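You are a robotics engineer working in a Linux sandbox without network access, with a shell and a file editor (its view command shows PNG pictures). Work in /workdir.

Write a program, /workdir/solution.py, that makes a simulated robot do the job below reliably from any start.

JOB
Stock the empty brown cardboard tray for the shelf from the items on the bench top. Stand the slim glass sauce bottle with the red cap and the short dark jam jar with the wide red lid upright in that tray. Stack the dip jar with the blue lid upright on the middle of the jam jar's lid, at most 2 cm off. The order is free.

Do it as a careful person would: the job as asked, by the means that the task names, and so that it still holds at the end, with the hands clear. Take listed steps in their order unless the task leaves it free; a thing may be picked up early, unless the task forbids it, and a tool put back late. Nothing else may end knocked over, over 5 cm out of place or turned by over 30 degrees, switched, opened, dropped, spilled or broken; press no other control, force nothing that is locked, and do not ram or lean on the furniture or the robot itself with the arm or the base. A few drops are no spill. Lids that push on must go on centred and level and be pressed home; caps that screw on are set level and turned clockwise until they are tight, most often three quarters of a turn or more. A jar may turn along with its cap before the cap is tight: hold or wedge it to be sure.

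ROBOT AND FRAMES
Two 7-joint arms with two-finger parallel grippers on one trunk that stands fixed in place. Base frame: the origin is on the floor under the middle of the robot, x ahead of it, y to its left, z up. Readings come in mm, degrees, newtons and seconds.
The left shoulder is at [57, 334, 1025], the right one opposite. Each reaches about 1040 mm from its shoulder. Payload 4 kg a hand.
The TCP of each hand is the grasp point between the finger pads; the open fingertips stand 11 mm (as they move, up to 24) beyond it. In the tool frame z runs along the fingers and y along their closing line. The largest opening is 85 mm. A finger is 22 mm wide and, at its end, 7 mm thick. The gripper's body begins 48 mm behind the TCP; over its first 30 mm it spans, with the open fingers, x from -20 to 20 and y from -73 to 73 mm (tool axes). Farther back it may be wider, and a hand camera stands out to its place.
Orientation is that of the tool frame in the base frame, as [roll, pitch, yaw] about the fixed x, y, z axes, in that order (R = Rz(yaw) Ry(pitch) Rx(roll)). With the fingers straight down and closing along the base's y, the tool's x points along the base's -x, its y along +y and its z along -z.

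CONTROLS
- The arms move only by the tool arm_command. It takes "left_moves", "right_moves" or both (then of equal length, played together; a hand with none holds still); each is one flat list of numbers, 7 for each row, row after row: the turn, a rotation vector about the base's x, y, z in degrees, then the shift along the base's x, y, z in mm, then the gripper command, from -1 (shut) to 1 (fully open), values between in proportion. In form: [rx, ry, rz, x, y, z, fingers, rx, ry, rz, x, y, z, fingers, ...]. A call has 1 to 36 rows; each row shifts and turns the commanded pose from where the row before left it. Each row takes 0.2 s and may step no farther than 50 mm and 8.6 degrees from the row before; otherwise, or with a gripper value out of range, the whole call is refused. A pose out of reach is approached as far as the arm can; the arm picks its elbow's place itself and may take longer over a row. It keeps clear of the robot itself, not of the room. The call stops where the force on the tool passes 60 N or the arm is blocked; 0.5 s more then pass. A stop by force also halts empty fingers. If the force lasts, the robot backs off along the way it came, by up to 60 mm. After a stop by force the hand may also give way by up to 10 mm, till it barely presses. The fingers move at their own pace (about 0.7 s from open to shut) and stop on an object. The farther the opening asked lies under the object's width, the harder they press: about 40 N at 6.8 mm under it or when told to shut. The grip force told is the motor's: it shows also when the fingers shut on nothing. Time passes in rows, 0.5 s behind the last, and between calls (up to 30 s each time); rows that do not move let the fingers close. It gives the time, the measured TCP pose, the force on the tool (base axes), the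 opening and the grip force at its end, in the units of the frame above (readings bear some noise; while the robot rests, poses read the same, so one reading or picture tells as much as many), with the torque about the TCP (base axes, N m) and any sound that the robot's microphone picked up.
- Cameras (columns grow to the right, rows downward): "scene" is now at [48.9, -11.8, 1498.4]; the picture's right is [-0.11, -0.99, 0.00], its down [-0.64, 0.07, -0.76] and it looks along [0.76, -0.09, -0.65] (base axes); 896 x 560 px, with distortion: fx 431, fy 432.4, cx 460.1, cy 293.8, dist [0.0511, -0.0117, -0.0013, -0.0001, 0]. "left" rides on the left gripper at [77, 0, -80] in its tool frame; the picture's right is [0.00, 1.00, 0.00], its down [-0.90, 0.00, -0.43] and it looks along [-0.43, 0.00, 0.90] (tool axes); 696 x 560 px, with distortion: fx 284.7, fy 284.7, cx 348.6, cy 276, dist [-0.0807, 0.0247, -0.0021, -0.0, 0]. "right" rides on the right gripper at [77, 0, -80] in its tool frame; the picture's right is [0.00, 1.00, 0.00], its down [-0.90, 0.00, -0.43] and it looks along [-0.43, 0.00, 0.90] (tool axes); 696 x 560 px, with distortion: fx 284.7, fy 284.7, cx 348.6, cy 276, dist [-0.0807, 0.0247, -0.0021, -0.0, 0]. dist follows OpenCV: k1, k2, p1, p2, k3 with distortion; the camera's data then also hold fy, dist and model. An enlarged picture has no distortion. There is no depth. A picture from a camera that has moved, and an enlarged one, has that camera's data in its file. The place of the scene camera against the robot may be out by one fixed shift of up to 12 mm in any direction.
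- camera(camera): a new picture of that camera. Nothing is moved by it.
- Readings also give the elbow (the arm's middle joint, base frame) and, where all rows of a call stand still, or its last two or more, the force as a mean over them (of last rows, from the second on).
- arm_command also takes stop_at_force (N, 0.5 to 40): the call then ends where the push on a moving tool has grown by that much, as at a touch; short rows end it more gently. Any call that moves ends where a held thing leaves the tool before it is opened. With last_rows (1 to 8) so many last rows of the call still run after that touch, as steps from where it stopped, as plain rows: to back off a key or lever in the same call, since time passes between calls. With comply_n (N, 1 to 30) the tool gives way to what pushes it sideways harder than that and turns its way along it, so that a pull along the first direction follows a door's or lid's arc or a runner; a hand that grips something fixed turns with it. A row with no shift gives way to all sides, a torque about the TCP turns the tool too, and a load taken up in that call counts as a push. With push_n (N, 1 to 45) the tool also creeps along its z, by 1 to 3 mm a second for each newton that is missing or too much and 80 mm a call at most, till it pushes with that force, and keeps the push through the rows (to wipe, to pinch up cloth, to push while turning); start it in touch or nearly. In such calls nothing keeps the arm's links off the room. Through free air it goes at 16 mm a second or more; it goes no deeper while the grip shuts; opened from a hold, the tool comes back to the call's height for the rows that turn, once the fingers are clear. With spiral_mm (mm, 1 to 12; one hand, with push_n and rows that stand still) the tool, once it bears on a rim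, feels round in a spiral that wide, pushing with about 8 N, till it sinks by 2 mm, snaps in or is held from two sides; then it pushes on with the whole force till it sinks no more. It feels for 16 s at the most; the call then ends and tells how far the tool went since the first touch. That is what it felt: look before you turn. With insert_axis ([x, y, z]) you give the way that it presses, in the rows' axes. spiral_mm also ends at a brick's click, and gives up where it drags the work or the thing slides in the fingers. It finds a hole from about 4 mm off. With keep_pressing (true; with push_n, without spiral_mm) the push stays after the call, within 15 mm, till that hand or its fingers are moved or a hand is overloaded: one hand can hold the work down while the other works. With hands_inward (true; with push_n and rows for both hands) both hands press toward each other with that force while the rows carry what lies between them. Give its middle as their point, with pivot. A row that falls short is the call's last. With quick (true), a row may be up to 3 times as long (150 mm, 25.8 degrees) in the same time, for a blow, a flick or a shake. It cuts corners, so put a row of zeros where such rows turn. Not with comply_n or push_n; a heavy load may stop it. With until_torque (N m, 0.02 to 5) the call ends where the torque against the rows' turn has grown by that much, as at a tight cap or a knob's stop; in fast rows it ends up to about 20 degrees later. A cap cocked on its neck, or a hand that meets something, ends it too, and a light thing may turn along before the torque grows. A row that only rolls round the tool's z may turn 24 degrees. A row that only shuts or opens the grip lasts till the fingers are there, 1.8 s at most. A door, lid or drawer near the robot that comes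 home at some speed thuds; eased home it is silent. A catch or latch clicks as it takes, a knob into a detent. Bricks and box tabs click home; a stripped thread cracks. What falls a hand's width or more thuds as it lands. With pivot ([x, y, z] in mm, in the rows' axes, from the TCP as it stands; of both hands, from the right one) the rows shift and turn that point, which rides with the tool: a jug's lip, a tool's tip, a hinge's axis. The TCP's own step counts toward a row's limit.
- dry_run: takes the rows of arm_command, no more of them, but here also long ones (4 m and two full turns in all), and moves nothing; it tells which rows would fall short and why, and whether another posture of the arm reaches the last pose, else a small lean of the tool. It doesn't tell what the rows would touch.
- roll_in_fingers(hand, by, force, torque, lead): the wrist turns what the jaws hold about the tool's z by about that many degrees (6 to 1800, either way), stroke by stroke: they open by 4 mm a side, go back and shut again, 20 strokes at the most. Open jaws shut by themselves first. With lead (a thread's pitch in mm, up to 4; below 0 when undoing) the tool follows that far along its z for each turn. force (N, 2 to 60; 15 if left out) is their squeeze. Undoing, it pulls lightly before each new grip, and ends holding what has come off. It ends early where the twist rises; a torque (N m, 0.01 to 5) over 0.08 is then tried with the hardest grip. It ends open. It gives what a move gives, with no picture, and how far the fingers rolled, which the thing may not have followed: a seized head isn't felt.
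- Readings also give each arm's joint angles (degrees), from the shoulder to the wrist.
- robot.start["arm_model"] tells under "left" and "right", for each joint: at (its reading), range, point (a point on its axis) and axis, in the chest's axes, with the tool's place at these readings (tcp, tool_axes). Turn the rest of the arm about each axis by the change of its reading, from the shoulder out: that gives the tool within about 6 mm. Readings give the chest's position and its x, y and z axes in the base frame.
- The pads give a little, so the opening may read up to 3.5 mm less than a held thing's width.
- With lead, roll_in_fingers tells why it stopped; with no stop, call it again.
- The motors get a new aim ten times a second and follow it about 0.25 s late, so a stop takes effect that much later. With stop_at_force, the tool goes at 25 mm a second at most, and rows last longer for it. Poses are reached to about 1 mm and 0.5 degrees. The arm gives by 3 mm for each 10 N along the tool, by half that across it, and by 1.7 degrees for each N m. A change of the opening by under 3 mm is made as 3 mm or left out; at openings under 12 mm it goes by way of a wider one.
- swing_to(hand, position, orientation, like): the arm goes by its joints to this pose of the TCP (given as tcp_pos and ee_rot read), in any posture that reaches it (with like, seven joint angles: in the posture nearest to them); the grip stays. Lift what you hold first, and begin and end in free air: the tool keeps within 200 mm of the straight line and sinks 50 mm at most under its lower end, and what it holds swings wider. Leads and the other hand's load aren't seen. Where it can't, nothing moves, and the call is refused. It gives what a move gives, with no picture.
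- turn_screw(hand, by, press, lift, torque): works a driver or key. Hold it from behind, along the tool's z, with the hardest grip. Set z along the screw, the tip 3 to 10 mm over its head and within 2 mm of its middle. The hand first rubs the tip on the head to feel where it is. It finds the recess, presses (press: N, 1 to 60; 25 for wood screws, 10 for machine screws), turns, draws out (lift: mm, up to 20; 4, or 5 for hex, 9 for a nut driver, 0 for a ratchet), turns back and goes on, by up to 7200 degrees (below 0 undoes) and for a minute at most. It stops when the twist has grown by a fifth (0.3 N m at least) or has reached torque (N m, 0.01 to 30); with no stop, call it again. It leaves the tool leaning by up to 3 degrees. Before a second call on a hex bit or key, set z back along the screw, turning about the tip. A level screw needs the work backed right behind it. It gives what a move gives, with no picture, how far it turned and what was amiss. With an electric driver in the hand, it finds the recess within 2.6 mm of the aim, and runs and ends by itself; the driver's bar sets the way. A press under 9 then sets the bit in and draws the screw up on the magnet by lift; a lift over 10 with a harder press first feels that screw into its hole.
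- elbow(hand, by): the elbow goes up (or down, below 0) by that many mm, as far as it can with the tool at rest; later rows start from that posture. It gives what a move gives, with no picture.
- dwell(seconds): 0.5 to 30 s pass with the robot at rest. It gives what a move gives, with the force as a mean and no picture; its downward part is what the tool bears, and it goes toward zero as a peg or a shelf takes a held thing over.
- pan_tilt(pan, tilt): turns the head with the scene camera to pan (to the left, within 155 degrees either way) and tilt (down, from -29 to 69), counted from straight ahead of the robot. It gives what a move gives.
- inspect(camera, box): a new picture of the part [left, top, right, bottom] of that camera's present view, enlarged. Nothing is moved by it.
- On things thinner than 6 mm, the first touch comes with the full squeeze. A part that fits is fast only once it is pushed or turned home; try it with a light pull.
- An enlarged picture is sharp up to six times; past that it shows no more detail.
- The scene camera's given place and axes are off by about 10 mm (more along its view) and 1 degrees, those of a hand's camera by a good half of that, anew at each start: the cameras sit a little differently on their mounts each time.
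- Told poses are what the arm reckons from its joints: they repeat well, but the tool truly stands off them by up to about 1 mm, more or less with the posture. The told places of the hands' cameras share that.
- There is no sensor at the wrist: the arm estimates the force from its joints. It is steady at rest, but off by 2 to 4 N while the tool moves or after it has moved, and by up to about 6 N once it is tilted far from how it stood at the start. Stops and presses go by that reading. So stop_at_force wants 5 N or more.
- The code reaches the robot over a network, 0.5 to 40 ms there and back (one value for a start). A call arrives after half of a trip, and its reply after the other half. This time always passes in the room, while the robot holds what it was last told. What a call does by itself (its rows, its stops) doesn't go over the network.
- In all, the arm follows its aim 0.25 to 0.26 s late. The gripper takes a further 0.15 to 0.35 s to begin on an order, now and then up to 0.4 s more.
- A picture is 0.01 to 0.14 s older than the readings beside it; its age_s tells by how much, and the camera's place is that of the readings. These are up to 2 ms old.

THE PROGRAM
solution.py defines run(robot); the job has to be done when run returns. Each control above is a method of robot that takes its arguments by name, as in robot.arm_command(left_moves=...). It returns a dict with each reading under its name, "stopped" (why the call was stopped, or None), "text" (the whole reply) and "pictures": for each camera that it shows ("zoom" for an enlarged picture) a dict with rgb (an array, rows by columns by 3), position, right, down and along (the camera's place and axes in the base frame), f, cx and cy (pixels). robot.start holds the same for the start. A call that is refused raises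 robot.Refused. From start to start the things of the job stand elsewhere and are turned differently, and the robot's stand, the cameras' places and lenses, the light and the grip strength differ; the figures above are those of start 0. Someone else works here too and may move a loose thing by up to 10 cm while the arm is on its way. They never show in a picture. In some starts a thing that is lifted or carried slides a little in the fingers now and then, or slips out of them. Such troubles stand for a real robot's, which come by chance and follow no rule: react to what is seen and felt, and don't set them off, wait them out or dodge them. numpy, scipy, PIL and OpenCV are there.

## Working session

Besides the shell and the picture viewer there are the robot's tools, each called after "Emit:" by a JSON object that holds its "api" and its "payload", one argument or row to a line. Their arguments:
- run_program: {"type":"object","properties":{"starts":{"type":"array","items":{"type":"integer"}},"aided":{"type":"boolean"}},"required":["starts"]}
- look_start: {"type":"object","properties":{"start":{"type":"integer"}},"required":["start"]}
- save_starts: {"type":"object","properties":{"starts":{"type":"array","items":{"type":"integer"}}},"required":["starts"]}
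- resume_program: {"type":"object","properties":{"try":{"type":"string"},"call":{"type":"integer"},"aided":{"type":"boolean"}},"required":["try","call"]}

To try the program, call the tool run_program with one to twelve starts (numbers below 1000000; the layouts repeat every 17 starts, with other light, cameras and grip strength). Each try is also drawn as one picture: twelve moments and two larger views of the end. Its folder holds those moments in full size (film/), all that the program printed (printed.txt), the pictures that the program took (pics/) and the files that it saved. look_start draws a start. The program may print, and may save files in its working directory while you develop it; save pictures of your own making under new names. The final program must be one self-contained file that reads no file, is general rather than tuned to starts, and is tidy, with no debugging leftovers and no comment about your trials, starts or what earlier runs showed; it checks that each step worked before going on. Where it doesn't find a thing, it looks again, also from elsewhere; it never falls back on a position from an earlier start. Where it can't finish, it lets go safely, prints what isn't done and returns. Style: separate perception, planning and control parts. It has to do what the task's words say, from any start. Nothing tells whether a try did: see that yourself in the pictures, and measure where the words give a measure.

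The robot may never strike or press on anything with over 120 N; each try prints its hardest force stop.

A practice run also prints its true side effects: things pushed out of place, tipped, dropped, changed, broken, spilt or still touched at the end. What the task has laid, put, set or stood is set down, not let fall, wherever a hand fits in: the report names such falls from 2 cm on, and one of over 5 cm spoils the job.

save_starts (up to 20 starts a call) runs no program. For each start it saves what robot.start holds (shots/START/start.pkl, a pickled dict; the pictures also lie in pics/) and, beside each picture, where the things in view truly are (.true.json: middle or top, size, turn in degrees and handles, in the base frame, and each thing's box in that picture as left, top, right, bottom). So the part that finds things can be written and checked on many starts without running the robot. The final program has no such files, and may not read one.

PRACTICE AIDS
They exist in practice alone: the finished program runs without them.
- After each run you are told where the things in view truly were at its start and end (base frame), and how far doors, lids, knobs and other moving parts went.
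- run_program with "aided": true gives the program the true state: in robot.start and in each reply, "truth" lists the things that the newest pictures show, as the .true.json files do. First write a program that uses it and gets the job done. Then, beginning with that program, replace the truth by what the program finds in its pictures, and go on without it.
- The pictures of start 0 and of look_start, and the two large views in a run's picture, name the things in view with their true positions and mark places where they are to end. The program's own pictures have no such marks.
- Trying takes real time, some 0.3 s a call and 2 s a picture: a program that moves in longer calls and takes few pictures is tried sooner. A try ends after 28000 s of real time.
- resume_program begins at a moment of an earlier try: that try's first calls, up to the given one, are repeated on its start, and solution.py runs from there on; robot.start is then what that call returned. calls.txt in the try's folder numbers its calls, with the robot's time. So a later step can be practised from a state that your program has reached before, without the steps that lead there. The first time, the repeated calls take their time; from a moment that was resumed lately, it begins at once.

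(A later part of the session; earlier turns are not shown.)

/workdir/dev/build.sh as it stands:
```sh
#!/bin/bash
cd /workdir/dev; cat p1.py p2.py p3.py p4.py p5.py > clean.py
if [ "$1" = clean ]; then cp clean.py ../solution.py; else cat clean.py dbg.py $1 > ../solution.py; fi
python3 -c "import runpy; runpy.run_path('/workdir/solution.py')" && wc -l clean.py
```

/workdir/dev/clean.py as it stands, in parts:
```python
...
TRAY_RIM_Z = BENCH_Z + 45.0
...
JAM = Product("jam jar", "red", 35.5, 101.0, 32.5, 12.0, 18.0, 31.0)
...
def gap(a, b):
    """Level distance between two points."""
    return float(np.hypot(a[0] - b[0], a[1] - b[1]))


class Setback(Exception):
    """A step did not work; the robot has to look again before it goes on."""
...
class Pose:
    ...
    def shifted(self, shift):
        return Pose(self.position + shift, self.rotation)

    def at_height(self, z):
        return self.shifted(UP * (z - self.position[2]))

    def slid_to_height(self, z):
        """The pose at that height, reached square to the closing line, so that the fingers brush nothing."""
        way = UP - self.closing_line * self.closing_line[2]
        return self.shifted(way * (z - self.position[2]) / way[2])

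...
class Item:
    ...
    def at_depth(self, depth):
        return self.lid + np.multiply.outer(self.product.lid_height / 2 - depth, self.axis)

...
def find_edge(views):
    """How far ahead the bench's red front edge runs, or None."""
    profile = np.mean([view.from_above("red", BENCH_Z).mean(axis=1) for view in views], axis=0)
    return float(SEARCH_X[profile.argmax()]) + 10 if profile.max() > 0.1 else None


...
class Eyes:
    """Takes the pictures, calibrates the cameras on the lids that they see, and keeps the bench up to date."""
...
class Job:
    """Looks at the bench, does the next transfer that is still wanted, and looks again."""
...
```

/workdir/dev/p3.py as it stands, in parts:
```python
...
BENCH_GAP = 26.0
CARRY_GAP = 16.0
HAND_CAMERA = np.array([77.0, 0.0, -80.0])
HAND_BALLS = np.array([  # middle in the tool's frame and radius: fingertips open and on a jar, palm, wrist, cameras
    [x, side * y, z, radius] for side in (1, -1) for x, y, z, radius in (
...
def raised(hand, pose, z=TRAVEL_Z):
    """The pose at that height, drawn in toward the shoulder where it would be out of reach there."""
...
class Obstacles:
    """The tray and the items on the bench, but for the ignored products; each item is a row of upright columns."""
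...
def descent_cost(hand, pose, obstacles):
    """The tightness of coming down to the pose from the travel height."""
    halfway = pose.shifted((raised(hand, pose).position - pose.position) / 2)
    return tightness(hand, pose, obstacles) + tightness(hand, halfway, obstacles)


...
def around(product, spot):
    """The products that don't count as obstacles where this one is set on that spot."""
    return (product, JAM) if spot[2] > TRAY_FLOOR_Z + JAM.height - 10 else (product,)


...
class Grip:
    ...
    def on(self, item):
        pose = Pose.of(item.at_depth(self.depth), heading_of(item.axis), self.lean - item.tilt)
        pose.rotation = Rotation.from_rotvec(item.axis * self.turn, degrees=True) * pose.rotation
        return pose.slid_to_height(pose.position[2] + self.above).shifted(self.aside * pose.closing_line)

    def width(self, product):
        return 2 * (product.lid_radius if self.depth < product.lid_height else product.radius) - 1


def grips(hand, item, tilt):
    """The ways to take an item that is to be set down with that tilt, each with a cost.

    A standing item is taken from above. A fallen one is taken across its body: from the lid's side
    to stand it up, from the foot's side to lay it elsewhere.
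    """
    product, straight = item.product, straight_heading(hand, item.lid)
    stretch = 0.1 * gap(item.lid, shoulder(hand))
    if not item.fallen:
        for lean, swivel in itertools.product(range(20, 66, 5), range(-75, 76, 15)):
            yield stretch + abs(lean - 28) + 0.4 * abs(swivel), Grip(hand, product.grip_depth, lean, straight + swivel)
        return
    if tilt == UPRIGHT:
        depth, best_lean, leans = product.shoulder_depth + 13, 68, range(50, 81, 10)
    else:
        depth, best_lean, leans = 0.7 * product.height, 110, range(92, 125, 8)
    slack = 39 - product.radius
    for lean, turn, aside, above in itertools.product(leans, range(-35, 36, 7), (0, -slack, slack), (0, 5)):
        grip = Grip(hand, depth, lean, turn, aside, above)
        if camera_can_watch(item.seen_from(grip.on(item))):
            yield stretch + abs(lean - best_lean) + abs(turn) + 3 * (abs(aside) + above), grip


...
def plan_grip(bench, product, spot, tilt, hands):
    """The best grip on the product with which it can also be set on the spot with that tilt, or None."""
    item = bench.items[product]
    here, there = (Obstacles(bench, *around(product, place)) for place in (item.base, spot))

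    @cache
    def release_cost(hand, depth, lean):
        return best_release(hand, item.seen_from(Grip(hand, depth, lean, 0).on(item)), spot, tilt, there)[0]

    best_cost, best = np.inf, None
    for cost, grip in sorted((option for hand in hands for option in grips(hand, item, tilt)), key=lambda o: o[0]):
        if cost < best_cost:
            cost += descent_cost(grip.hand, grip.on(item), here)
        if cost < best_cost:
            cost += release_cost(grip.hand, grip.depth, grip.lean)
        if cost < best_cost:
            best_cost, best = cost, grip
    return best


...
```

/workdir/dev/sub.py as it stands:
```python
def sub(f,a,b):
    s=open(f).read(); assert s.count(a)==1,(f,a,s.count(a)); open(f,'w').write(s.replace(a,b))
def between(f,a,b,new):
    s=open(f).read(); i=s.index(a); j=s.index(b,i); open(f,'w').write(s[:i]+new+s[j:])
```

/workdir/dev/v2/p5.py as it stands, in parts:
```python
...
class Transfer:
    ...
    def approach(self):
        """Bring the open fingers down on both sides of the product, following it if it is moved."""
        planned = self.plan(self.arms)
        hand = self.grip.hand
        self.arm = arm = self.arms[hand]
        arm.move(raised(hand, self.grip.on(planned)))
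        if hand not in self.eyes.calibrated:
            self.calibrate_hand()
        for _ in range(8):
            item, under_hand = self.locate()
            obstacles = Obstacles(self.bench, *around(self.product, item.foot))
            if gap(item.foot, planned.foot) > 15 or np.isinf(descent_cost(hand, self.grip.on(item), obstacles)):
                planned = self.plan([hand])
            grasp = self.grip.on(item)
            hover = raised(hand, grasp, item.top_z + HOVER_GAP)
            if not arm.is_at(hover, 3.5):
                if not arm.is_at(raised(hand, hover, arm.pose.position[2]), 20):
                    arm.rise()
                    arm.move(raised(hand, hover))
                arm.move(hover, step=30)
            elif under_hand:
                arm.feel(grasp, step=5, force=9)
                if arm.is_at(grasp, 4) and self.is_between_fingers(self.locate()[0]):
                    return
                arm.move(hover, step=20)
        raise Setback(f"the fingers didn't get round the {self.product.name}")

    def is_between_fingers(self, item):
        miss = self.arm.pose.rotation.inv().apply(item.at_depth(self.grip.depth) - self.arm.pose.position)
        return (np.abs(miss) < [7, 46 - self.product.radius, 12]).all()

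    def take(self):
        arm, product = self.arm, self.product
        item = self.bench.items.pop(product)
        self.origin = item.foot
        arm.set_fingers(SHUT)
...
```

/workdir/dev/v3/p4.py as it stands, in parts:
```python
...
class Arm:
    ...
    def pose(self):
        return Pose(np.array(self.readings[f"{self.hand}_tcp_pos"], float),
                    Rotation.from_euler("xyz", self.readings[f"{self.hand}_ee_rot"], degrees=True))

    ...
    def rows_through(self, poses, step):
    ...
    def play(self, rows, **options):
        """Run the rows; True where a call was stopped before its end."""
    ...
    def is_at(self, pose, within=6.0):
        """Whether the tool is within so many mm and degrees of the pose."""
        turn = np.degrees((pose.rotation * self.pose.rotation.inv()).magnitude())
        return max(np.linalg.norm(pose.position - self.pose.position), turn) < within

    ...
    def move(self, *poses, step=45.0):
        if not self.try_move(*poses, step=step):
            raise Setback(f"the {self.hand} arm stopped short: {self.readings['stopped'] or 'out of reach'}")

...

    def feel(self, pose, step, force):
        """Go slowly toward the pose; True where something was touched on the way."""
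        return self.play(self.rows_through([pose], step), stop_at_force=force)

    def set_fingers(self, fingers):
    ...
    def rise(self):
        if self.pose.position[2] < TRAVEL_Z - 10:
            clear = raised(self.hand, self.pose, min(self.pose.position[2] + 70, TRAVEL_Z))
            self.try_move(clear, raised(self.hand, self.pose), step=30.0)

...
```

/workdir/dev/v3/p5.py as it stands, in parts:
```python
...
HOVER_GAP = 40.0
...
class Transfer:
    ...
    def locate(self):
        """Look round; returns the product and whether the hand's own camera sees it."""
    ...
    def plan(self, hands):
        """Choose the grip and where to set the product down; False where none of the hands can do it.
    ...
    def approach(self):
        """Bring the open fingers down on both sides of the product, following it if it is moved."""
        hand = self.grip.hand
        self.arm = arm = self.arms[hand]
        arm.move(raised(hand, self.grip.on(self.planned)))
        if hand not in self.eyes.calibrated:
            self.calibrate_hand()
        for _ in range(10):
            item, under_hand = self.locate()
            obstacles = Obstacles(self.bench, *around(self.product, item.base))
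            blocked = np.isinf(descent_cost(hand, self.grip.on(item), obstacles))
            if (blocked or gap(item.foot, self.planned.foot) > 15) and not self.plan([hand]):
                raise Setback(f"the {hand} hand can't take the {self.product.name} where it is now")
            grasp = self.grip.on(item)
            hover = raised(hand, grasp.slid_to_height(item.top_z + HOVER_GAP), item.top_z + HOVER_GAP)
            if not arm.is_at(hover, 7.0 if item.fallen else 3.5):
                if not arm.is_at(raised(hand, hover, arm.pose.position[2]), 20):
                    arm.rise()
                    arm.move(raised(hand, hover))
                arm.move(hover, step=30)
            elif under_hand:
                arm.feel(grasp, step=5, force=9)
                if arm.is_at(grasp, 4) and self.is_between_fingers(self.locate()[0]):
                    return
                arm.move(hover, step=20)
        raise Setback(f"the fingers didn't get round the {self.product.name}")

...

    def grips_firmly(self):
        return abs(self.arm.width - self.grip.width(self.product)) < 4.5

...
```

```bash
cd /workdir; grep -A40 FAULT runs/019_start157/log.txt | cut -c1-215; ls runs/019_start156 runs/019_start156/pics | head -20
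```

```text
FAULT jam jar 279
  83.0 run.deliver                  l [641, 56, 902] w79.9 g0 F-0.5   B[713, -128, 861] D[635, -385, 810] J[686, -4, 799]/90 T[666, -39, 764]
SETBACK the left arm stopped short: the held thing left the tool
  84.9 give_up.set_fingers          l [641, 55, 903] w0.0 g30 F-0.7   B[713, -128, 861] D[635, -385, 810] J[692, -3, 799]/90 T[666, -39, 764]
SETBACK the jam jar slipped out of the fingers
  86.8 withdraw.set_fingers         l [641, 55, 903] w85.2 g0 F-0.7   B[713, -128, 861] D[635, -385, 810] J[692, -3, 799]/90 T[666, -39, 764]
  88.7 rest.rise                    l [641, 56, 1040] w85.2 g0 F0.4   B[713, -128, 861] D[635, -385, 810] J[692, -3, 799]/90 T[666, -39, 764]
  91.3 withdraw.rest                l [510, 420, 1090] w85.2 g0 F0.1   B[713, -128, 861] D[635, -385, 810] J[692, -3, 799]/90 T[666, -39, 764]
       see sau[712.3, -128.0, 951.5]l4r8s9 jam[697.5, -45.1, 801.5]/90@-85l8s8r9 dip[635.2, -385.3, 854.0]r9s9 ([664.0, -40.0], 94) 1.3s
       cal True {'s': [1.3, 2.7, 7.5, -0.3, -0.7, 1.3], 'l': [0.0, -1.7, -3.9, 0.0, 0.0, 0.0], 'r': [-0.9, -0.9, -3.1, -0.1, -0.0, -0.3]}
       plan jam[697.5, -45.1, 801.5]/90@-85 free_spot 0.0 right 31.0 80 35 4 5 0.5s
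  98.1 run.approach                 r [690, -20, 1041] w85.2 g0 F-0.1   B[713, -128, 861] D[635, -385, 810] J[692, -3, 799]/90 T[666, -39, 764]
       see sau[712.3, -128.0, 951.5]l4r5s9 jam[698.2, -47.0, 799.8]/90@-83l8s8r8 dip[635.2, -385.3, 854.0]s9 ([661.0, -41.0], 94) 1.9s
 101.4 run.approach                 r [638, -30, 1040] w85.2 g0 F-0.9   B[713, -128, 861] D[635, -385, 810] J[692, -3, 799]/90 T[666, -39, 764]
 103.3 run.approach                 r [638, -29, 875] w85.2 g0 F1.0   B[713, -128, 861] D[635, -385, 810] J[692, -3, 799]/90 T[666, -39, 764]
       see sau[712.3, -128.0, 951.5]l4 jam[700.1, -46.6, 799.6]/90@-82l8r8 dip[635.2, -385.3, 854.0]s9 ([660.0, -42.0], 94) 1.1s
       plan jam[700.1, -46.6, 799.6]/90@-82 NONE 0.4s
SETBACK the right hand can't take the jam jar where it is now
 107.2 rest.rise                    r [638, -29, 1040] w85.2 g0 F-1.0   B[713, -128, 861] D[635, -385, 810] J[692, -3, 799]/90 T[666, -39, 764]
 111.5 withdraw.rest                r [510, -419, 1090] w85.2 g0 F0.0   B[713, -128, 861] D[635, -385, 810] J[692, -3, 799]/90 T[666, -39, 764]
       see sau[712.3, -128.0, 951.5]l4r9s9 jam[700.1, -46.6, 799.6]/90@-82s8l8r9 dip[634.9, -385.0, 854.0]r9s9 ([664.0, -39.0], 94) 1.8s
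       cal True {'s': [1.6, 2.8, 7.7, -0.3, -0.7, 1.3], 'l': [0.0, -1.7, -3.9, 0.0, 0.0, -0.0], 'r': [-0.8, -0.9, -3.3, -0.1, -0.0, -0.3]}
       plan jam[700.1, -46.6, 799.6]/90@-82 turning_spot 90.0 left 70.69999999999999 108 0 0 0 0.7s
 117.4 run.approach                 l [669, 27, 1040] w85.2 g0 F-0.3   B[713, -128, 861] D[635, -385, 810] J[692, -3, 799]/90 T[666, -39, 764]
       see sau[712.3, -128.0, 951.5]r9l9s9 jam[700.1, -46.6, 799.6]/90@-82s8l8r9 dip[634.1, -385.2, 854.0]r9s9 ([667.0, -38.0], 94) 1.6s
 121.1 run.approach                 l [692, 18, 875] w85.2 g0 F0.3   B[713, -128, 861] D[635, -385, 810] J[692, -3, 799]/90 T[666, -39, 764]
       see sau[712.3, -128.0, 951.5]r9s9 jam[697.4, -47.7, 800.8]/89@-83s8l8r9 dip[635.0, -385.1, 854.0]r9s9 ([668.0, -37.0], 94) 1.6s
 126.7 approach.feel                l [690, 16, 800] w85.2 g0 F0.8   B[713, -128, 861] D[635, -385, 810] J[692, -3, 799]/90 T[666, -39, 764]
       see sau[712.3, -128.0, 951.5]r8s9 jam[697.3, -48.1, 799.5]/90@-83l8s8r9 dip[634.3, -385.1, 854.0]r9s9 ([668.0, -37.0], 94) 1.4s
 130.1 take.set_fingers             l [690, 17, 800] w70.3 g36 F1.3   B[713, -128, 861] D[635, -385, 810] J[693, -3, 799]/90 T[666, -39, 764]
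 131.4 run.deliver                  l [690, 16, 857] w70.3 g35 F-0.9   B[713, -128, 861] D[635, -385, 810] J[693, -3, 856]/90 T[666, -39, 764]
       hold jam jar slid [0.0, -0.0, -0.9] turn -0.2 foot [686.6, 46.0, 855.5]
       see sau[712.3, -128.0, 951.5]r9s9 dip[634.8, -385.0, 854.0]s9r9 ([668.0, -37.0], 94) 0.3s
 134.6 run.deliver                  l [643, 215, 858] w70.3 g36 F-2.1   B[713, -128, 861] D[635, -385, 810] J[634, 198, 857]/90 T[666, -39, 764]
       hold jam jar slid [0.3, 0.4, 1.5] turn 0.9 foot [657.5, 241.3, 857.2]
       see sau[712.3, -128.0, 951.5]r9s9 dip[634.7, -385.1, 854.0]r9s9 ([668.0, -37.0], 94) 0.3s
 137.8 set_down.feel                l [645, 213, 805] w70.3 g36 F-1.8   B[713, -128, 861] D[635, -385, 810] J[636, 196, 804]/90 T[666, -39, 764]
 140.1 set_down.feel                l [644, 214, 797] w70.3 g35 F-1.2 STOP stopped in row 8 (left hand): the force on the tool changed by as much as was asked; the commanded p  B[713, -128, 861] D[635, -385, 810] J[
       hold jam jar slid [-0.2, -0.3, 1.4] turn 2.3 foot [658.2, 239.6, 798.0]
 141.1 set_down.set_fingers         l [644, 214, 797] w85.2 g0 F0.7   B[713, -128, 861] D[635, -385, 810] J[632, 200, 795]/90 T[666, -39, 764]
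 143.0 set_down.back_off            l [647, 220, 883] w85.2 g0 F0.3   B[713, -128, 861] D[635, -385, 810] J[632, 200, 795]/90 T[666, -39, 764]
runs/019_start156:
calls.txt
film
film.png
log.txt
pics
printed.txt
rec.pkl
solution.py

runs/019_start156/pics:
000_left.json
000_left.png
000_right.json
000_right.png
000_scene.json
000_scene.png
006_scene.json
006_scene.png
007_left.json
```

```bash
cd /workdir/dev && python3 - <<'E'
from sub import *
sub('p3.py','''CARRY_GAP = 16.0
''','''CARRY_GAP = 16.0
SCOOP = 22.0
''')
sub('p3.py','''    def width(self, product):
''','''    def way_in(self, item):
        """The poses down to the grip; in a scoop the open fingers first roll the item away from the tray's wall."""
        grasp = self.on(item)
        if abs(self.aside) < SCOOP:
            return [grasp]
        over_rim = grasp.at_height(max(TRAY_RIM_Z + 18, grasp.position[2]))
        return [over_rim.shifted(-self.aside * grasp.closing_line), over_rim, grasp]

    def tightness(self, item, obstacles):
        return max(descent_cost(self.hand, pose, obstacles) for pose in self.way_in(item))

    def width(self, product):
''')
sub('p3.py','''    for lean, turn, aside, above in itertools.product(leans, range(-35, 36, 7), (0, -slack, slack), (0, 5)):
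''','''    sides = [*itertools.product(range(-35, 36, 7), (0, -slack, slack), (0, 5)), (0, -SCOOP, 0), (0, SCOOP, 0)]
    for lean, (turn, aside, above) in itertools.product(leans, sides):
''')
sub('p3.py','''            cost += descent_cost(grip.hand, grip.on(item), here)
''','''            cost += grip.tightness(item, here)
''')
sub('p4.py','''    def feel(self, pose, step, force):
        """Go slowly toward the pose; True where something was touched on the way."""
        return self.play(self.rows_through([pose], step), stop_at_force=force)
''','''    def feel(self, *poses, step, force):
        """Go slowly through the poses; True where something was touched on the way."""
        return self.play(self.rows_through(poses, step), stop_at_force=force)
''')
between('p5.py','        for _ in range(10):\n            item, under_hand','    def grips_firmly(self):','''        for _ in range(8):
            item, under_hand = self.locate()
            blocked = np.isinf(self.grip.tightness(item, Obstacles(self.bench, *around(self.product, item.base))))
            if (blocked or gap(item.foot, self.planned.foot) > 15) and not self.plan([hand]):
                raise Setback(f"the {hand} hand can't take the {self.product.name} where it is now")
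            way_in = self.grip.way_in(item)
            hover = raised(hand, way_in[0].slid_to_height(item.top_z + HOVER_GAP), item.top_z + HOVER_GAP)
            if not arm.is_at(hover, 7.0 if item.fallen else 3.5):
                if not arm.is_at(raised(hand, hover, arm.pose.position[2]), 20):
                    arm.rise()
                    arm.move(raised(hand, hover))
                arm.move(hover, step=30)
            elif under_hand:
                arm.feel(*way_in, step=5, force=9)
                if arm.is_at(way_in[-1], 4) and self.is_between_fingers(item):
                    return
                arm.move(hover, step=20)
        raise Setback(f"the fingers didn't get round the {self.product.name}")

    def is_between_fingers(self, item):
        """Look once more; from so near, the pictures tell where the lid is but not how the item lies."""
        lid = np.append(self.locate()[0].lid[:2], item.lid[2])
        item = self.bench.items[self.product] = replace(item, lid=lid)
        miss = self.arm.pose.rotation.inv().apply(item.at_depth(self.grip.depth) - self.arm.pose.position)
        return (np.abs(miss) < [11, 47 - self.product.radius, 12]).all()

''')
E
awk 'length>120' p?.py; grep -n "camera\|FAULT" /dev/null; grep -n -B1 -A1 "82.5 s" ../runs/019_start161/calls.txt | head; grep -n "82.3 s" ../runs/019_start156/calls.txt | head -3; head -3 ../runs/019_start161/calls.txt
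```

```text
80-80 79.8 s arm_command
81:81 82.5 s arm_command
82:82 82.5 s camera
83:83 82.5 s camera
84-84 82.6 s camera
81:81 82.3 s arm_command
82:82 82.3 s camera
1 1.1 s pan_tilt
2 6.7 s swing_to
3 10.9 s swing_to
```

```bash
cd /workdir/dev && cat > mkresume.sh <<'E'
#!/bin/bash
# usage: mkresume.sh run_dir "BOTTLE,JAM"  -> builds a solution that resumes with that try's calibration
M=$(grep -B1000 -m1 FAULT ../runs/$1/log.txt | grep " cal True" | tail -1 | sed 's/.*cal True //')
cat > x_resume.py <<F
_ji=Job.__init__
def _jinit(s,*a):
    _ji(s,*a); M=$M
    s.eyes.mounts={c:np.array(M[c[0]]) for c in s.eyes.mounts}; s.eyes.calibrated={'left','right','scene'}; s.set_by_hand={$2}
Job.__init__=_jinit
_ca2=Eyes.calibrate
Eyes.calibrate=lambda s,views,product=None: True
F
./build.sh x_resume.py
E
chmod +x mkresume.sh; ./mkresume.sh 019_start161 BOTTLE; cat x_resume.py | head -4
```

```text
1428 clean.py
_ji=Job.__init__
def _jinit(s,*a):
    _ji(s,*a); M={'s': [0.9, 7.9, 0.1, -0.6, -0.5, -0.5], 'l': [0.8, -5.4, -1.8, 0.2, -0.2, -0.2], 'r': [1.0, 3.6, 2.9, 0.2, -0.4, -0.1]}
    s.eyes.mounts={c:np.array(M[c[0]]) for c in s.eyes.mounts}; s.eyes.calibrated={'left','right','scene'}; s.set_by_hand={BOTTLE}
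```

Emit:
{"api": "resume_program", "payload": {
  "try": "019_start161",
  "call": 81,
  "aided": true
}}

```text
start 161: the program ran to its end; ended at 104 s after 30 calls; force stops 0; side effects: jam s tipped; jam s was dropped, not set down; picture: runs/020_start161/film.png
truly, at the start (base frame, mm): red chilli sauce bottle middle [652.0, -248.0, 857.0], turned 105.0 degrees; delivery tray top [697.0, -45.0, 764.0], turned -100.0 degrees; small jam jar middle [703.0, 173.0, 809.0], turned 92.0 degrees; mint dip jar middle [690.0, -455.0, 810.0], turned -98.0 degrees; small jam lid middle [703.0, 173.0, 855.0], turned 92.0 degrees; red chilli sauce cap middle [652.0, -248.0, 948.0], turned 105.0 degrees; mint dip lid middle [690.0, -455.0, 854.0], turned -98.0 degrees
truly, at the end (base frame, mm): red chilli sauce bottle middle [724.0, -147.0, 861.0], turned 113.0 degrees; delivery tray top [697.0, -45.0, 764.0], turned -100.0 degrees; small jam jar middle [657.0, 19.0, 799.0], turned 169.0 degrees; mint dip jar middle [690.0, -455.0, 810.0], turned -98.0 degrees; small jam lid middle [649.0, -27.0, 800.0], turned 169.0 degrees; mint dip lid middle [690.0, -455.0, 854.0], turned -98.0 degrees; red chilli sauce cap middle [724.0, -147.0, 952.0], turned 113.0 degrees
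truly, parts that move: left stock cupboard door turns from 0 (shut) to 108 (open) degrees: 0 at the start, 0 to 0 on the way, 0 at the end
Not done: the jam jar is not upright in the tray; the dip jar is not stacked on the jam jar in the tray.
```

```bash
cd /workdir; cut -c1-200 runs/020_start161/log.txt | head -12
```

```text
       see sau[721.2, -152.6, 951.5]r7s9 dip[688.4, -455.2, 854.0]s9r9 ([698.0, -49.0], 80) 0.5s
  86.2 run.survey                   l [620, 460, 1089] w85.3 g0 F-0.5   B[724, -147, 861] D[690, -455, 810] J[657, 19, 799]/90 T[697, -45, 764]
       see sau[722.6, -150.7, 951.5]r9s9 dip[688.5, -455.2, 854.0]s9r9 ([699.0, -47.0], 80) 0.6s
  88.7 run.survey                   l [720, 300, 1090] w85.3 g0 F-2.0   B[724, -147, 861] D[690, -455, 810] J[657, 19, 799]/90 T[697, -45, 764]
       see sau[722.1, -151.4, 951.5]r9s9 dip[688.5, -455.1, 854.0]s9r9 ([698.0, -48.0], 80) 0.5s
  91.1 run.survey                   l [620, 120, 1090] w85.3 g0 F-1.0   B[724, -147, 861] D[690, -455, 810] J[657, 19, 799]/90 T[697, -45, 764]
       see sau[723.6, -149.8, 951.5]r8l9s9 dip[688.6, -455.2, 854.0]r9s9 ([697.0, -47.0], 80) 0.5s
  94.2 survey.rest                  l [510, 420, 1090] w85.3 g0 F-1.1   B[724, -147, 861] D[690, -455, 810] J[657, 19, 799]/90 T[697, -45, 764]
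  96.1 run.survey                   r [620, -460, 1090] w85.3 g0 F-2.1   B[724, -147, 861] D[690, -455, 810] J[657, 19, 799]/90 T[697, -45, 764]
       see sau[723.6, -149.8, 951.5]s9 dip[689.6, -455.6, 854.0]s9r9 ([697.0, -50.0], 80) 0.5s
  98.5 run.survey                   r [720, -300, 1090] w85.3 g0 F-2.4   B[724, -147, 861] D[690, -455, 810] J[657, 19, 799]/90 T[697, -45, 764]
       see sau[725.0, -148.5, 951.5]s9r9 dip[689.6, -455.6, 854.0]s9 ([697.0, -50.0], 80) 0.5s
```

View /workdir/runs/020_start161/film.png

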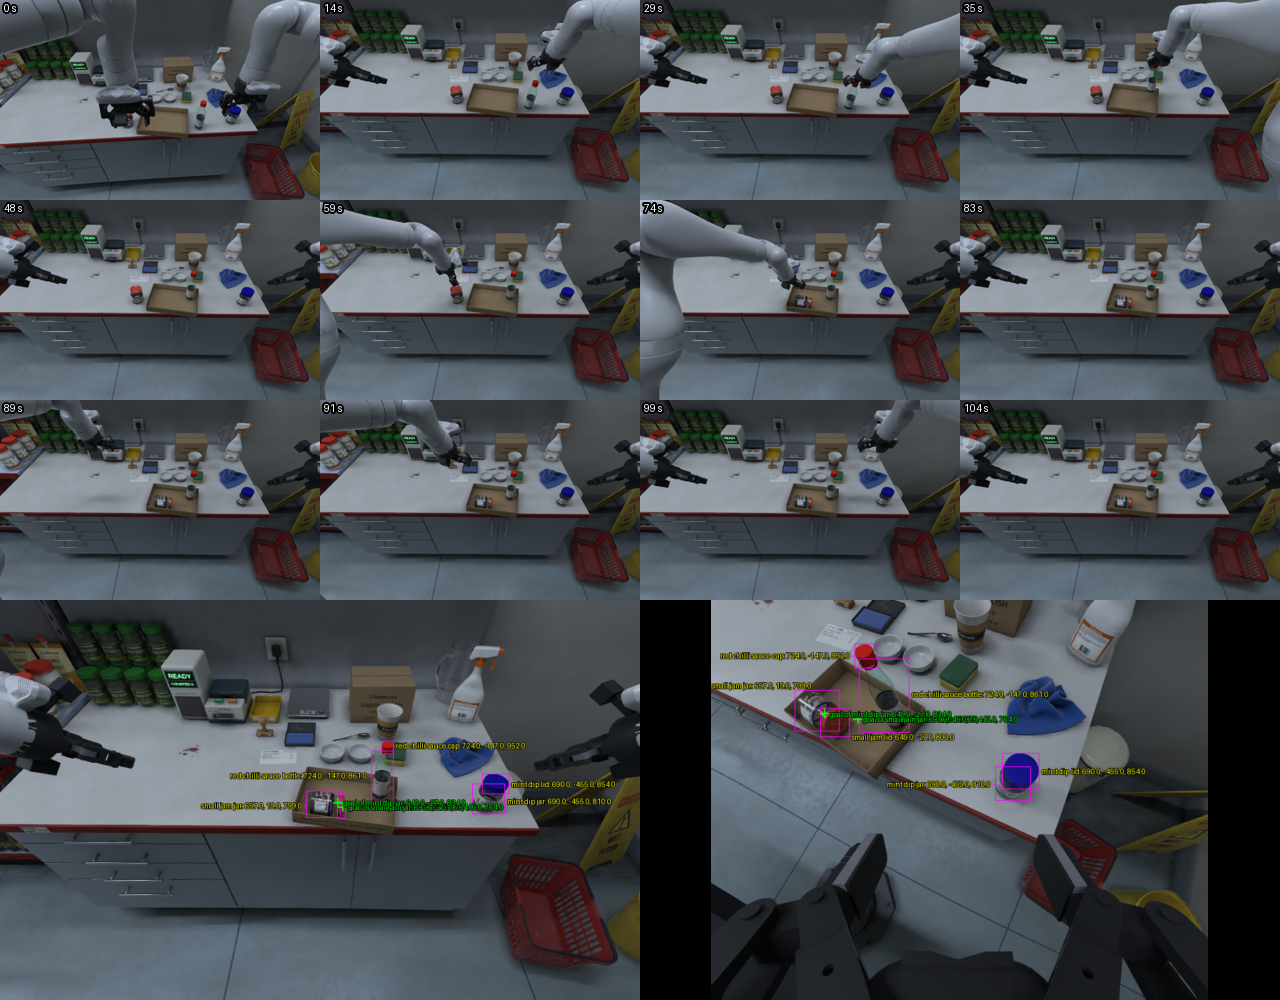

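```bash
cd /workdir/dev && cat >> mkresume.sh <<'E'
cat >> x_resume.py <<'F'
_u2=Eyes.update
def _upd2(s,views,held=None,suspects=()):
    if s.bench.edge_x is None: s.bench.edge_x=find_edge(views)
    return _u2(s,views,held,suspects)
Eyes.update=_upd2
F
./build.sh x_resume.py
E
./mkresume.sh 019_start161 BOTTLE
```

```text
1428 clean.py
1428 clean.py
```

Emit:
{"api": "resume_program", "payload": {
  "try": "019_start161",
  "call": 81,
  "aided": true
}}

```text
start 161: the program ran to its end; ended at 193 s after 112 calls; force stops 0; side effects: none; picture: runs/021_start161/film.png
truly, at the start (base frame, mm): red chilli sauce bottle middle [652.0, -248.0, 857.0], turned 105.0 degrees; delivery tray top [697.0, -45.0, 764.0], turned -100.0 degrees; small jam jar middle [703.0, 173.0, 809.0], turned 92.0 degrees; mint dip jar middle [690.0, -455.0, 810.0], turned -98.0 degrees; small jam lid middle [703.0, 173.0, 855.0], turned 92.0 degrees; red chilli sauce cap middle [652.0, -248.0, 948.0], turned 105.0 degrees; mint dip lid middle [690.0, -455.0, 854.0], turned -98.0 degrees
truly, at the end (base frame, mm): red chilli sauce bottle middle [724.0, -147.0, 861.0], turned 113.0 degrees; delivery tray top [697.0, -45.0, 764.0], turned -99.0 degrees; small jam jar middle [687.0, -4.0, 813.0], turned -105.0 degrees; mint dip jar middle [686.0, -3.0, 915.0], turned -59.0 degrees; small jam lid middle [687.0, -4.0, 859.0], turned -105.0 degrees; red chilli sauce cap middle [724.0, -147.0, 952.0], turned 113.0 degrees
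truly, parts that move: left stock cupboard door turns from 0 (shut) to 108 (open) degrees: 0 at the start, 0 to 0 on the way, 0 at the end; right stock cupboard door turns from 0 (shut) to 108 (open) degrees: 0 at the start, 0 to 0 on the way, 0 at the end
Looking again: no clear way for the jam jar.
Done: the bottle and the jam jar stand in the tray, and the dip jar stands on the jam jar, 1 mm off its middle.
```

```bash
cd /workdir; cut -c1-200 runs/021_start161/log.txt | head -48
```

```text
       see sau[721.1, -152.8, 951.5]r7s9 jam[648.5, -28.6, 801.0]/90@-101l8r9 dip[688.4, -455.3, 854.0]r9s9 ([697.0, -49.0], 80) 1.4s
       plan jam[648.5, -28.6, 801.0]/90@-101 goal_spot 0.0 right 31.0 80 0 -22 0 0.3s
  90.6 run.approach                 r [643, -26, 1040] w85.3 g0 F-0.3   B[724, -147, 861] D[690, -455, 810] J[657, 19, 799]/90 T[697, -45, 764]
       see sau[723.5, -145.5, 951.5]r5s9 jam[649.5, -25.2, 800.0]/90@-101r8l8 dip[688.4, -455.3, 854.0]s9 ([697.0, -50.0], 80) 1.8s
  94.4 run.approach                 r [654, -1, 876] w85.3 g0 F0.4   B[724, -147, 861] D[690, -455, 810] J[657, 19, 799]/90 T[697, -45, 764]
       see sau[723.5, -145.5, 951.5]s9 jam[649.7, -25.7, 799.6]/90@-101l8r9 dip[688.4, -455.3, 854.0]s9 ([697.0, -50.0], 80) 1.2s
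 100.4 approach.feel                r [676, -5, 799] w85.3 g0 F-0.9   B[725, -147, 861] D[690, -455, 810] J[677, 22, 799]/90 T[697, -45, 764]
       see sau[723.5, -145.5, 951.5]s9 jam[678.4, -22.8, 799.5]/90@-87l8r8 dip[688.4, -455.3, 854.0] ([697.0, -50.0], 80) 1.5s
 103.9 take.set_fingers             r [676, -5, 800] w68.7 g42 F0.5   B[725, -147, 861] D[690, -455, 810] J[679, 19, 798]/91 T[697, -45, 764]
SETBACK no clear way for the jam jar
 104.9 give_up.set_fingers          r [676, -5, 800] w68.7 g42 F0.5   B[725, -147, 861] D[690, -455, 810] J[679, 19, 798]/91 T[697, -45, 764]
       hold jam jar slid [0.1, 0.3, -0.1] turn -0.8 foot [690.1, 72.0, 799.5]
       see sau[723.5, -145.5, 951.5]s9 dip[688.4, -455.3, 854.0] ([697.0, -51.0], 80) 0.3s
 106.7 give_up.deliver              r [676, -6, 856] w68.7 g41 F-0.4   B[725, -147, 861] D[690, -455, 810] J[679, 19, 856]/91 T[697, -45, 764]
       hold jam jar slid [0.2, 0.9, -0.2] turn 0.5 foot [690.6, 71.8, 856.0]
       see sau[723.5, -145.5, 951.5]s9 dip[688.4, -455.3, 854.0]s5 ([698.0, -50.0], 80) 0.5s
 115.3 give_up.deliver              r [673, 20, 904] w68.7 g42 F-2.1   B[725, -147, 861] D[690, -455, 810] J[672, 18, 880]/9 T[697, -45, 764]
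 116.6 give_up.deliver              r [680, 21, 900] w68.7 g42 F-4.6   B[725, -147, 861] D[690, -455, 810] J[681, 21, 876]/5 T[697, -45, 764]
       hold jam jar slid [-0.2, -0.1, -0.2] turn 1.0 foot [679.5, 21.2, 822.2]
       see sau[723.5, -145.5, 951.5]s9 dip[688.4, -455.3, 854.0]s9 ([697.0, -51.0], 80) 0.4s
 119.9 set_down.feel                r [681, 23, 852] w68.7 g42 F-1.7   B[725, -147, 861] D[690, -455, 810] J[683, 22, 828]/6 T[697, -45, 764]
 122.3 set_down.feel                r [681, 23, 841] w68.7 g41 F3.1 STOP stopped in row 10 (right hand): the force on the tool changed by as much as was asked; the commanded  B[725, -147, 861] D[690, 
       hold jam jar slid [-0.3, -0.2, -0.6] turn 0.7 foot [680.1, 22.2, 762.6]
 123.6 set_down.set_fingers         r [681, 23, 842] w85.3 g0 F3.8   B[725, -147, 861] D[690, -455, 810] J[681, 23, 813] T[697, -45, 764]
 125.6 set_down.back_off            r [660, 10, 913] w85.3 g0 F0.0   B[724, -147, 861] D[690, -455, 810] J[681, 23, 813] T[697, -45, 764]
       see sau[723.5, -145.5, 951.5] jam[680.6, 23.1, 859.0]r9 dip[688.4, -455.3, 854.0] ([697.0, -51.0], 80) 0.3s
 127.6 rest.rise                    r [659, 10, 1040] w85.3 g0 F-0.3   B[724, -147, 861] D[690, -455, 810] J[681, 23, 813] T[697, -45, 764]
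 130.7 withdraw.rest                r [510, -420, 1090] w85.3 g0 F-2.4   B[724, -147, 861] D[690, -455, 810] J[681, 23, 813] T[697, -45, 764]
       see sau[723.1, -149.1, 951.5]r8s9 jam[680.6, 23.1, 859.0]s9l9r9 dip[687.8, -455.1, 854.0]r9s9 ([697.0, -50.0], 80) 0.7s
       plan jam[680.6, 23.1, 859.0] goal_spot 0.0 left 31.0 30 -27 0 0.0 0.0s
 134.4 run.approach                 l [680, 22, 1038] w85.3 g0 F-1.7   B[724, -147, 861] D[690, -455, 810] J[681, 23, 813] T[697, -45, 764]
       see sau[723.8, -147.8, 951.5]r8s9l9 jam[680.6, 23.1, 859.0]r9s9l9 dip[687.9, -455.2, 854.0]r9s9 ([697.0, -46.0], 80) 0.6s
 136.9 run.approach                 l [680, 23, 905] w85.3 g0 F-0.8   B[724, -147, 861] D[690, -455, 810] J[681, 23, 813] T[697, -45, 764]
       see sau[723.8, -147.8, 951.5]r8s9 jam[679.9, 24.5, 859.0]r8s9l9 dip[687.7, -455.2, 854.0]r9s9 ([697.0, -45.0], 80) 0.6s
 141.1 approach.feel                l [680, 25, 834] w85.3 g0 F0.2   B[724, -147, 861] D[690, -455, 810] J[681, 23, 813] T[697, -45, 764]
       see sau[723.8, -147.8, 951.5]r8s9 jam[680.2, 24.3, 859.0]r6l9 dip[687.7, -455.2, 854.0]s9r9 ([698.0, -46.0], 80) 0.6s
 143.6 take.set_fingers             l [681, 25, 835] w68.7 g42 F-0.5   B[724, -147, 861] D[690, -455, 810] J[682, 24, 813] T[697, -45, 764]
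 144.8 run.deliver                  l [681, 25, 891] w68.7 g41 F-2.1   B[724, -147, 861] D[690, -455, 810] J[682, 25, 870] T[697, -45, 764]
       hold jam jar slid [-0.0, 0.0, -0.2] turn 0.4 foot [680.5, 25.4, 820.6]
       see sau[723.8, -147.8, 951.5]r8s9 dip[687.8, -455.1, 854.0]r9s9 ([698.0, -46.0], 80) 0.5s
 146.9 run.deliver                  l [684, -4, 891] w68.7 g42 F-2.6   B[724, -147, 861] D[690, -455, 810] J[686, -4, 870] T[697, -45, 764]
       hold jam jar slid [0.3, -0.2, -0.4] turn 0.0 foot [684.9, -4.0, 820.4]
       see sau[723.8, -147.8, 951.5]r8s9 dip[687.8, -455.2, 854.0]r9s9 ([698.0, -46.0], 80) 0.5s
 150.1 set_down.feel                l [685, -2, 845] w68.7 g42 F-1.4   B[724, -147, 861] D[690, -455, 810] J[686, -2, 824] T[697, -45, 764]
 152.6 set_down.feel                l [686, -4, 834] w68.7 g42 F0.3 STOP stopped in row 10 (left hand): the force on the tool changed by as much as was asked; the commanded   B[724, -147, 861] D[690, 
       hold jam jar slid [-0.3, 0.1, 0.0] turn -0.1 foot [685.3, -3.4, 763.9]
 153.8 set_down.set_fingers         l [685, -4, 834] w85.3 g0 F-1.0   B[724, -147, 861] D[690, -455, 810] J[687, -4, 813] T[697, -45, 764]
 155.7 set_down.back_off            l [686, -3, 915] w85.3 g0 F-0.8   B[724, -147, 861] D[690, -455, 810] J[687, -4, 813] T[697, -45, 764]
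```

```bash
cd /workdir/dev && ./mkresume.sh 019_start156 BOTTLE
```

```text
1428 clean.py
1428 clean.py
```

Emit:
{"api": "resume_program", "payload": {
  "try": "019_start156",
  "call": 81,
  "aided": true
}}

```text
start 156: the program ran to its end; ended at 194 s after 117 calls; force stops 0; side effects: none; picture: runs/022_start156/film.png
truly, at the start (base frame, mm): red chilli sauce bottle middle [644.0, -180.0, 857.0], turned -133.0 degrees; delivery tray top [617.0, 86.0, 764.0], turned -81.0 degrees; small jam jar middle [682.0, 328.0, 809.0], turned 75.0 degrees; mint dip jar middle [659.0, -284.0, 810.0], turned -96.0 degrees; small jam lid middle [682.0, 328.0, 855.0], turned 75.0 degrees; red chilli sauce cap middle [644.0, -180.0, 948.0], turned -133.0 degrees; cardboard delivery tray middle [617.0, 86.0, 782.0], turned -81.0 degrees
truly, at the end (base frame, mm): red chilli sauce bottle middle [677.0, 6.0, 861.0], turned -119.0 degrees; delivery tray top [617.0, 86.0, 764.0], turned -81.0 degrees; small jam jar middle [584.0, 122.0, 813.0], turned 45.0 degrees; mint dip jar middle [584.0, 123.0, 915.0], turned -60.0 degrees; small jam lid middle [584.0, 122.0, 859.0], turned 45.0 degrees; mint dip lid middle [584.0, 123.0, 960.0], turned -60.0 degrees
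truly, parts that move: relish carton front flap turns from 0 (shut) to 150 (open) degrees: -0 at the start, -0 to -0 on the way, -0 at the end; clear key slides from 0 (shut) to 3 (open) mm: -0 at the start, -0 to -0 on the way, -0 at the end; print key slides from 0 (shut) to 3 (open) mm: -0 at the start, -0 to -0 on the way, -0 at the end; power switch slides from 0 (shut) to 10 (open) mm: 10 at the start, 10 to 10 on the way, 10 at the end; check scale tare button slides from 0 (shut) to 2 (open) mm: -0 at the start, -0 to -0 on the way, -0 at the end; left stock cupboard door turns from 0 (shut) to 108 (open) degrees: 0 at the start, 0 to 0 on the way, 0 at the end; spray bottle trigger turns from 0 (shut) to 20 (open) degrees: -0 at the start, -0 to -0 on the way, -0 at the end; right stock cupboard door turns from 0 (shut) to 108 (open) degrees: 0 at the start, 0 to 0 on the way, 0 at the end
Done: the bottle and the jam jar stand in the tray, and the dip jar stands on the jam jar, 0 mm off its middle.
```

```bash
cd /workdir/dev && cp p?.py v3/ && sed -i '$d' x_fault.py && echo "_SHARE=(0.2,0.8); _EXTRA=14; _MAXF=1; _PROB={BOTTLE:0,JAM:.8,DIP:1}" >> x_fault.py && ./build.sh x_fault.py
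```

```text
1428 clean.py
```

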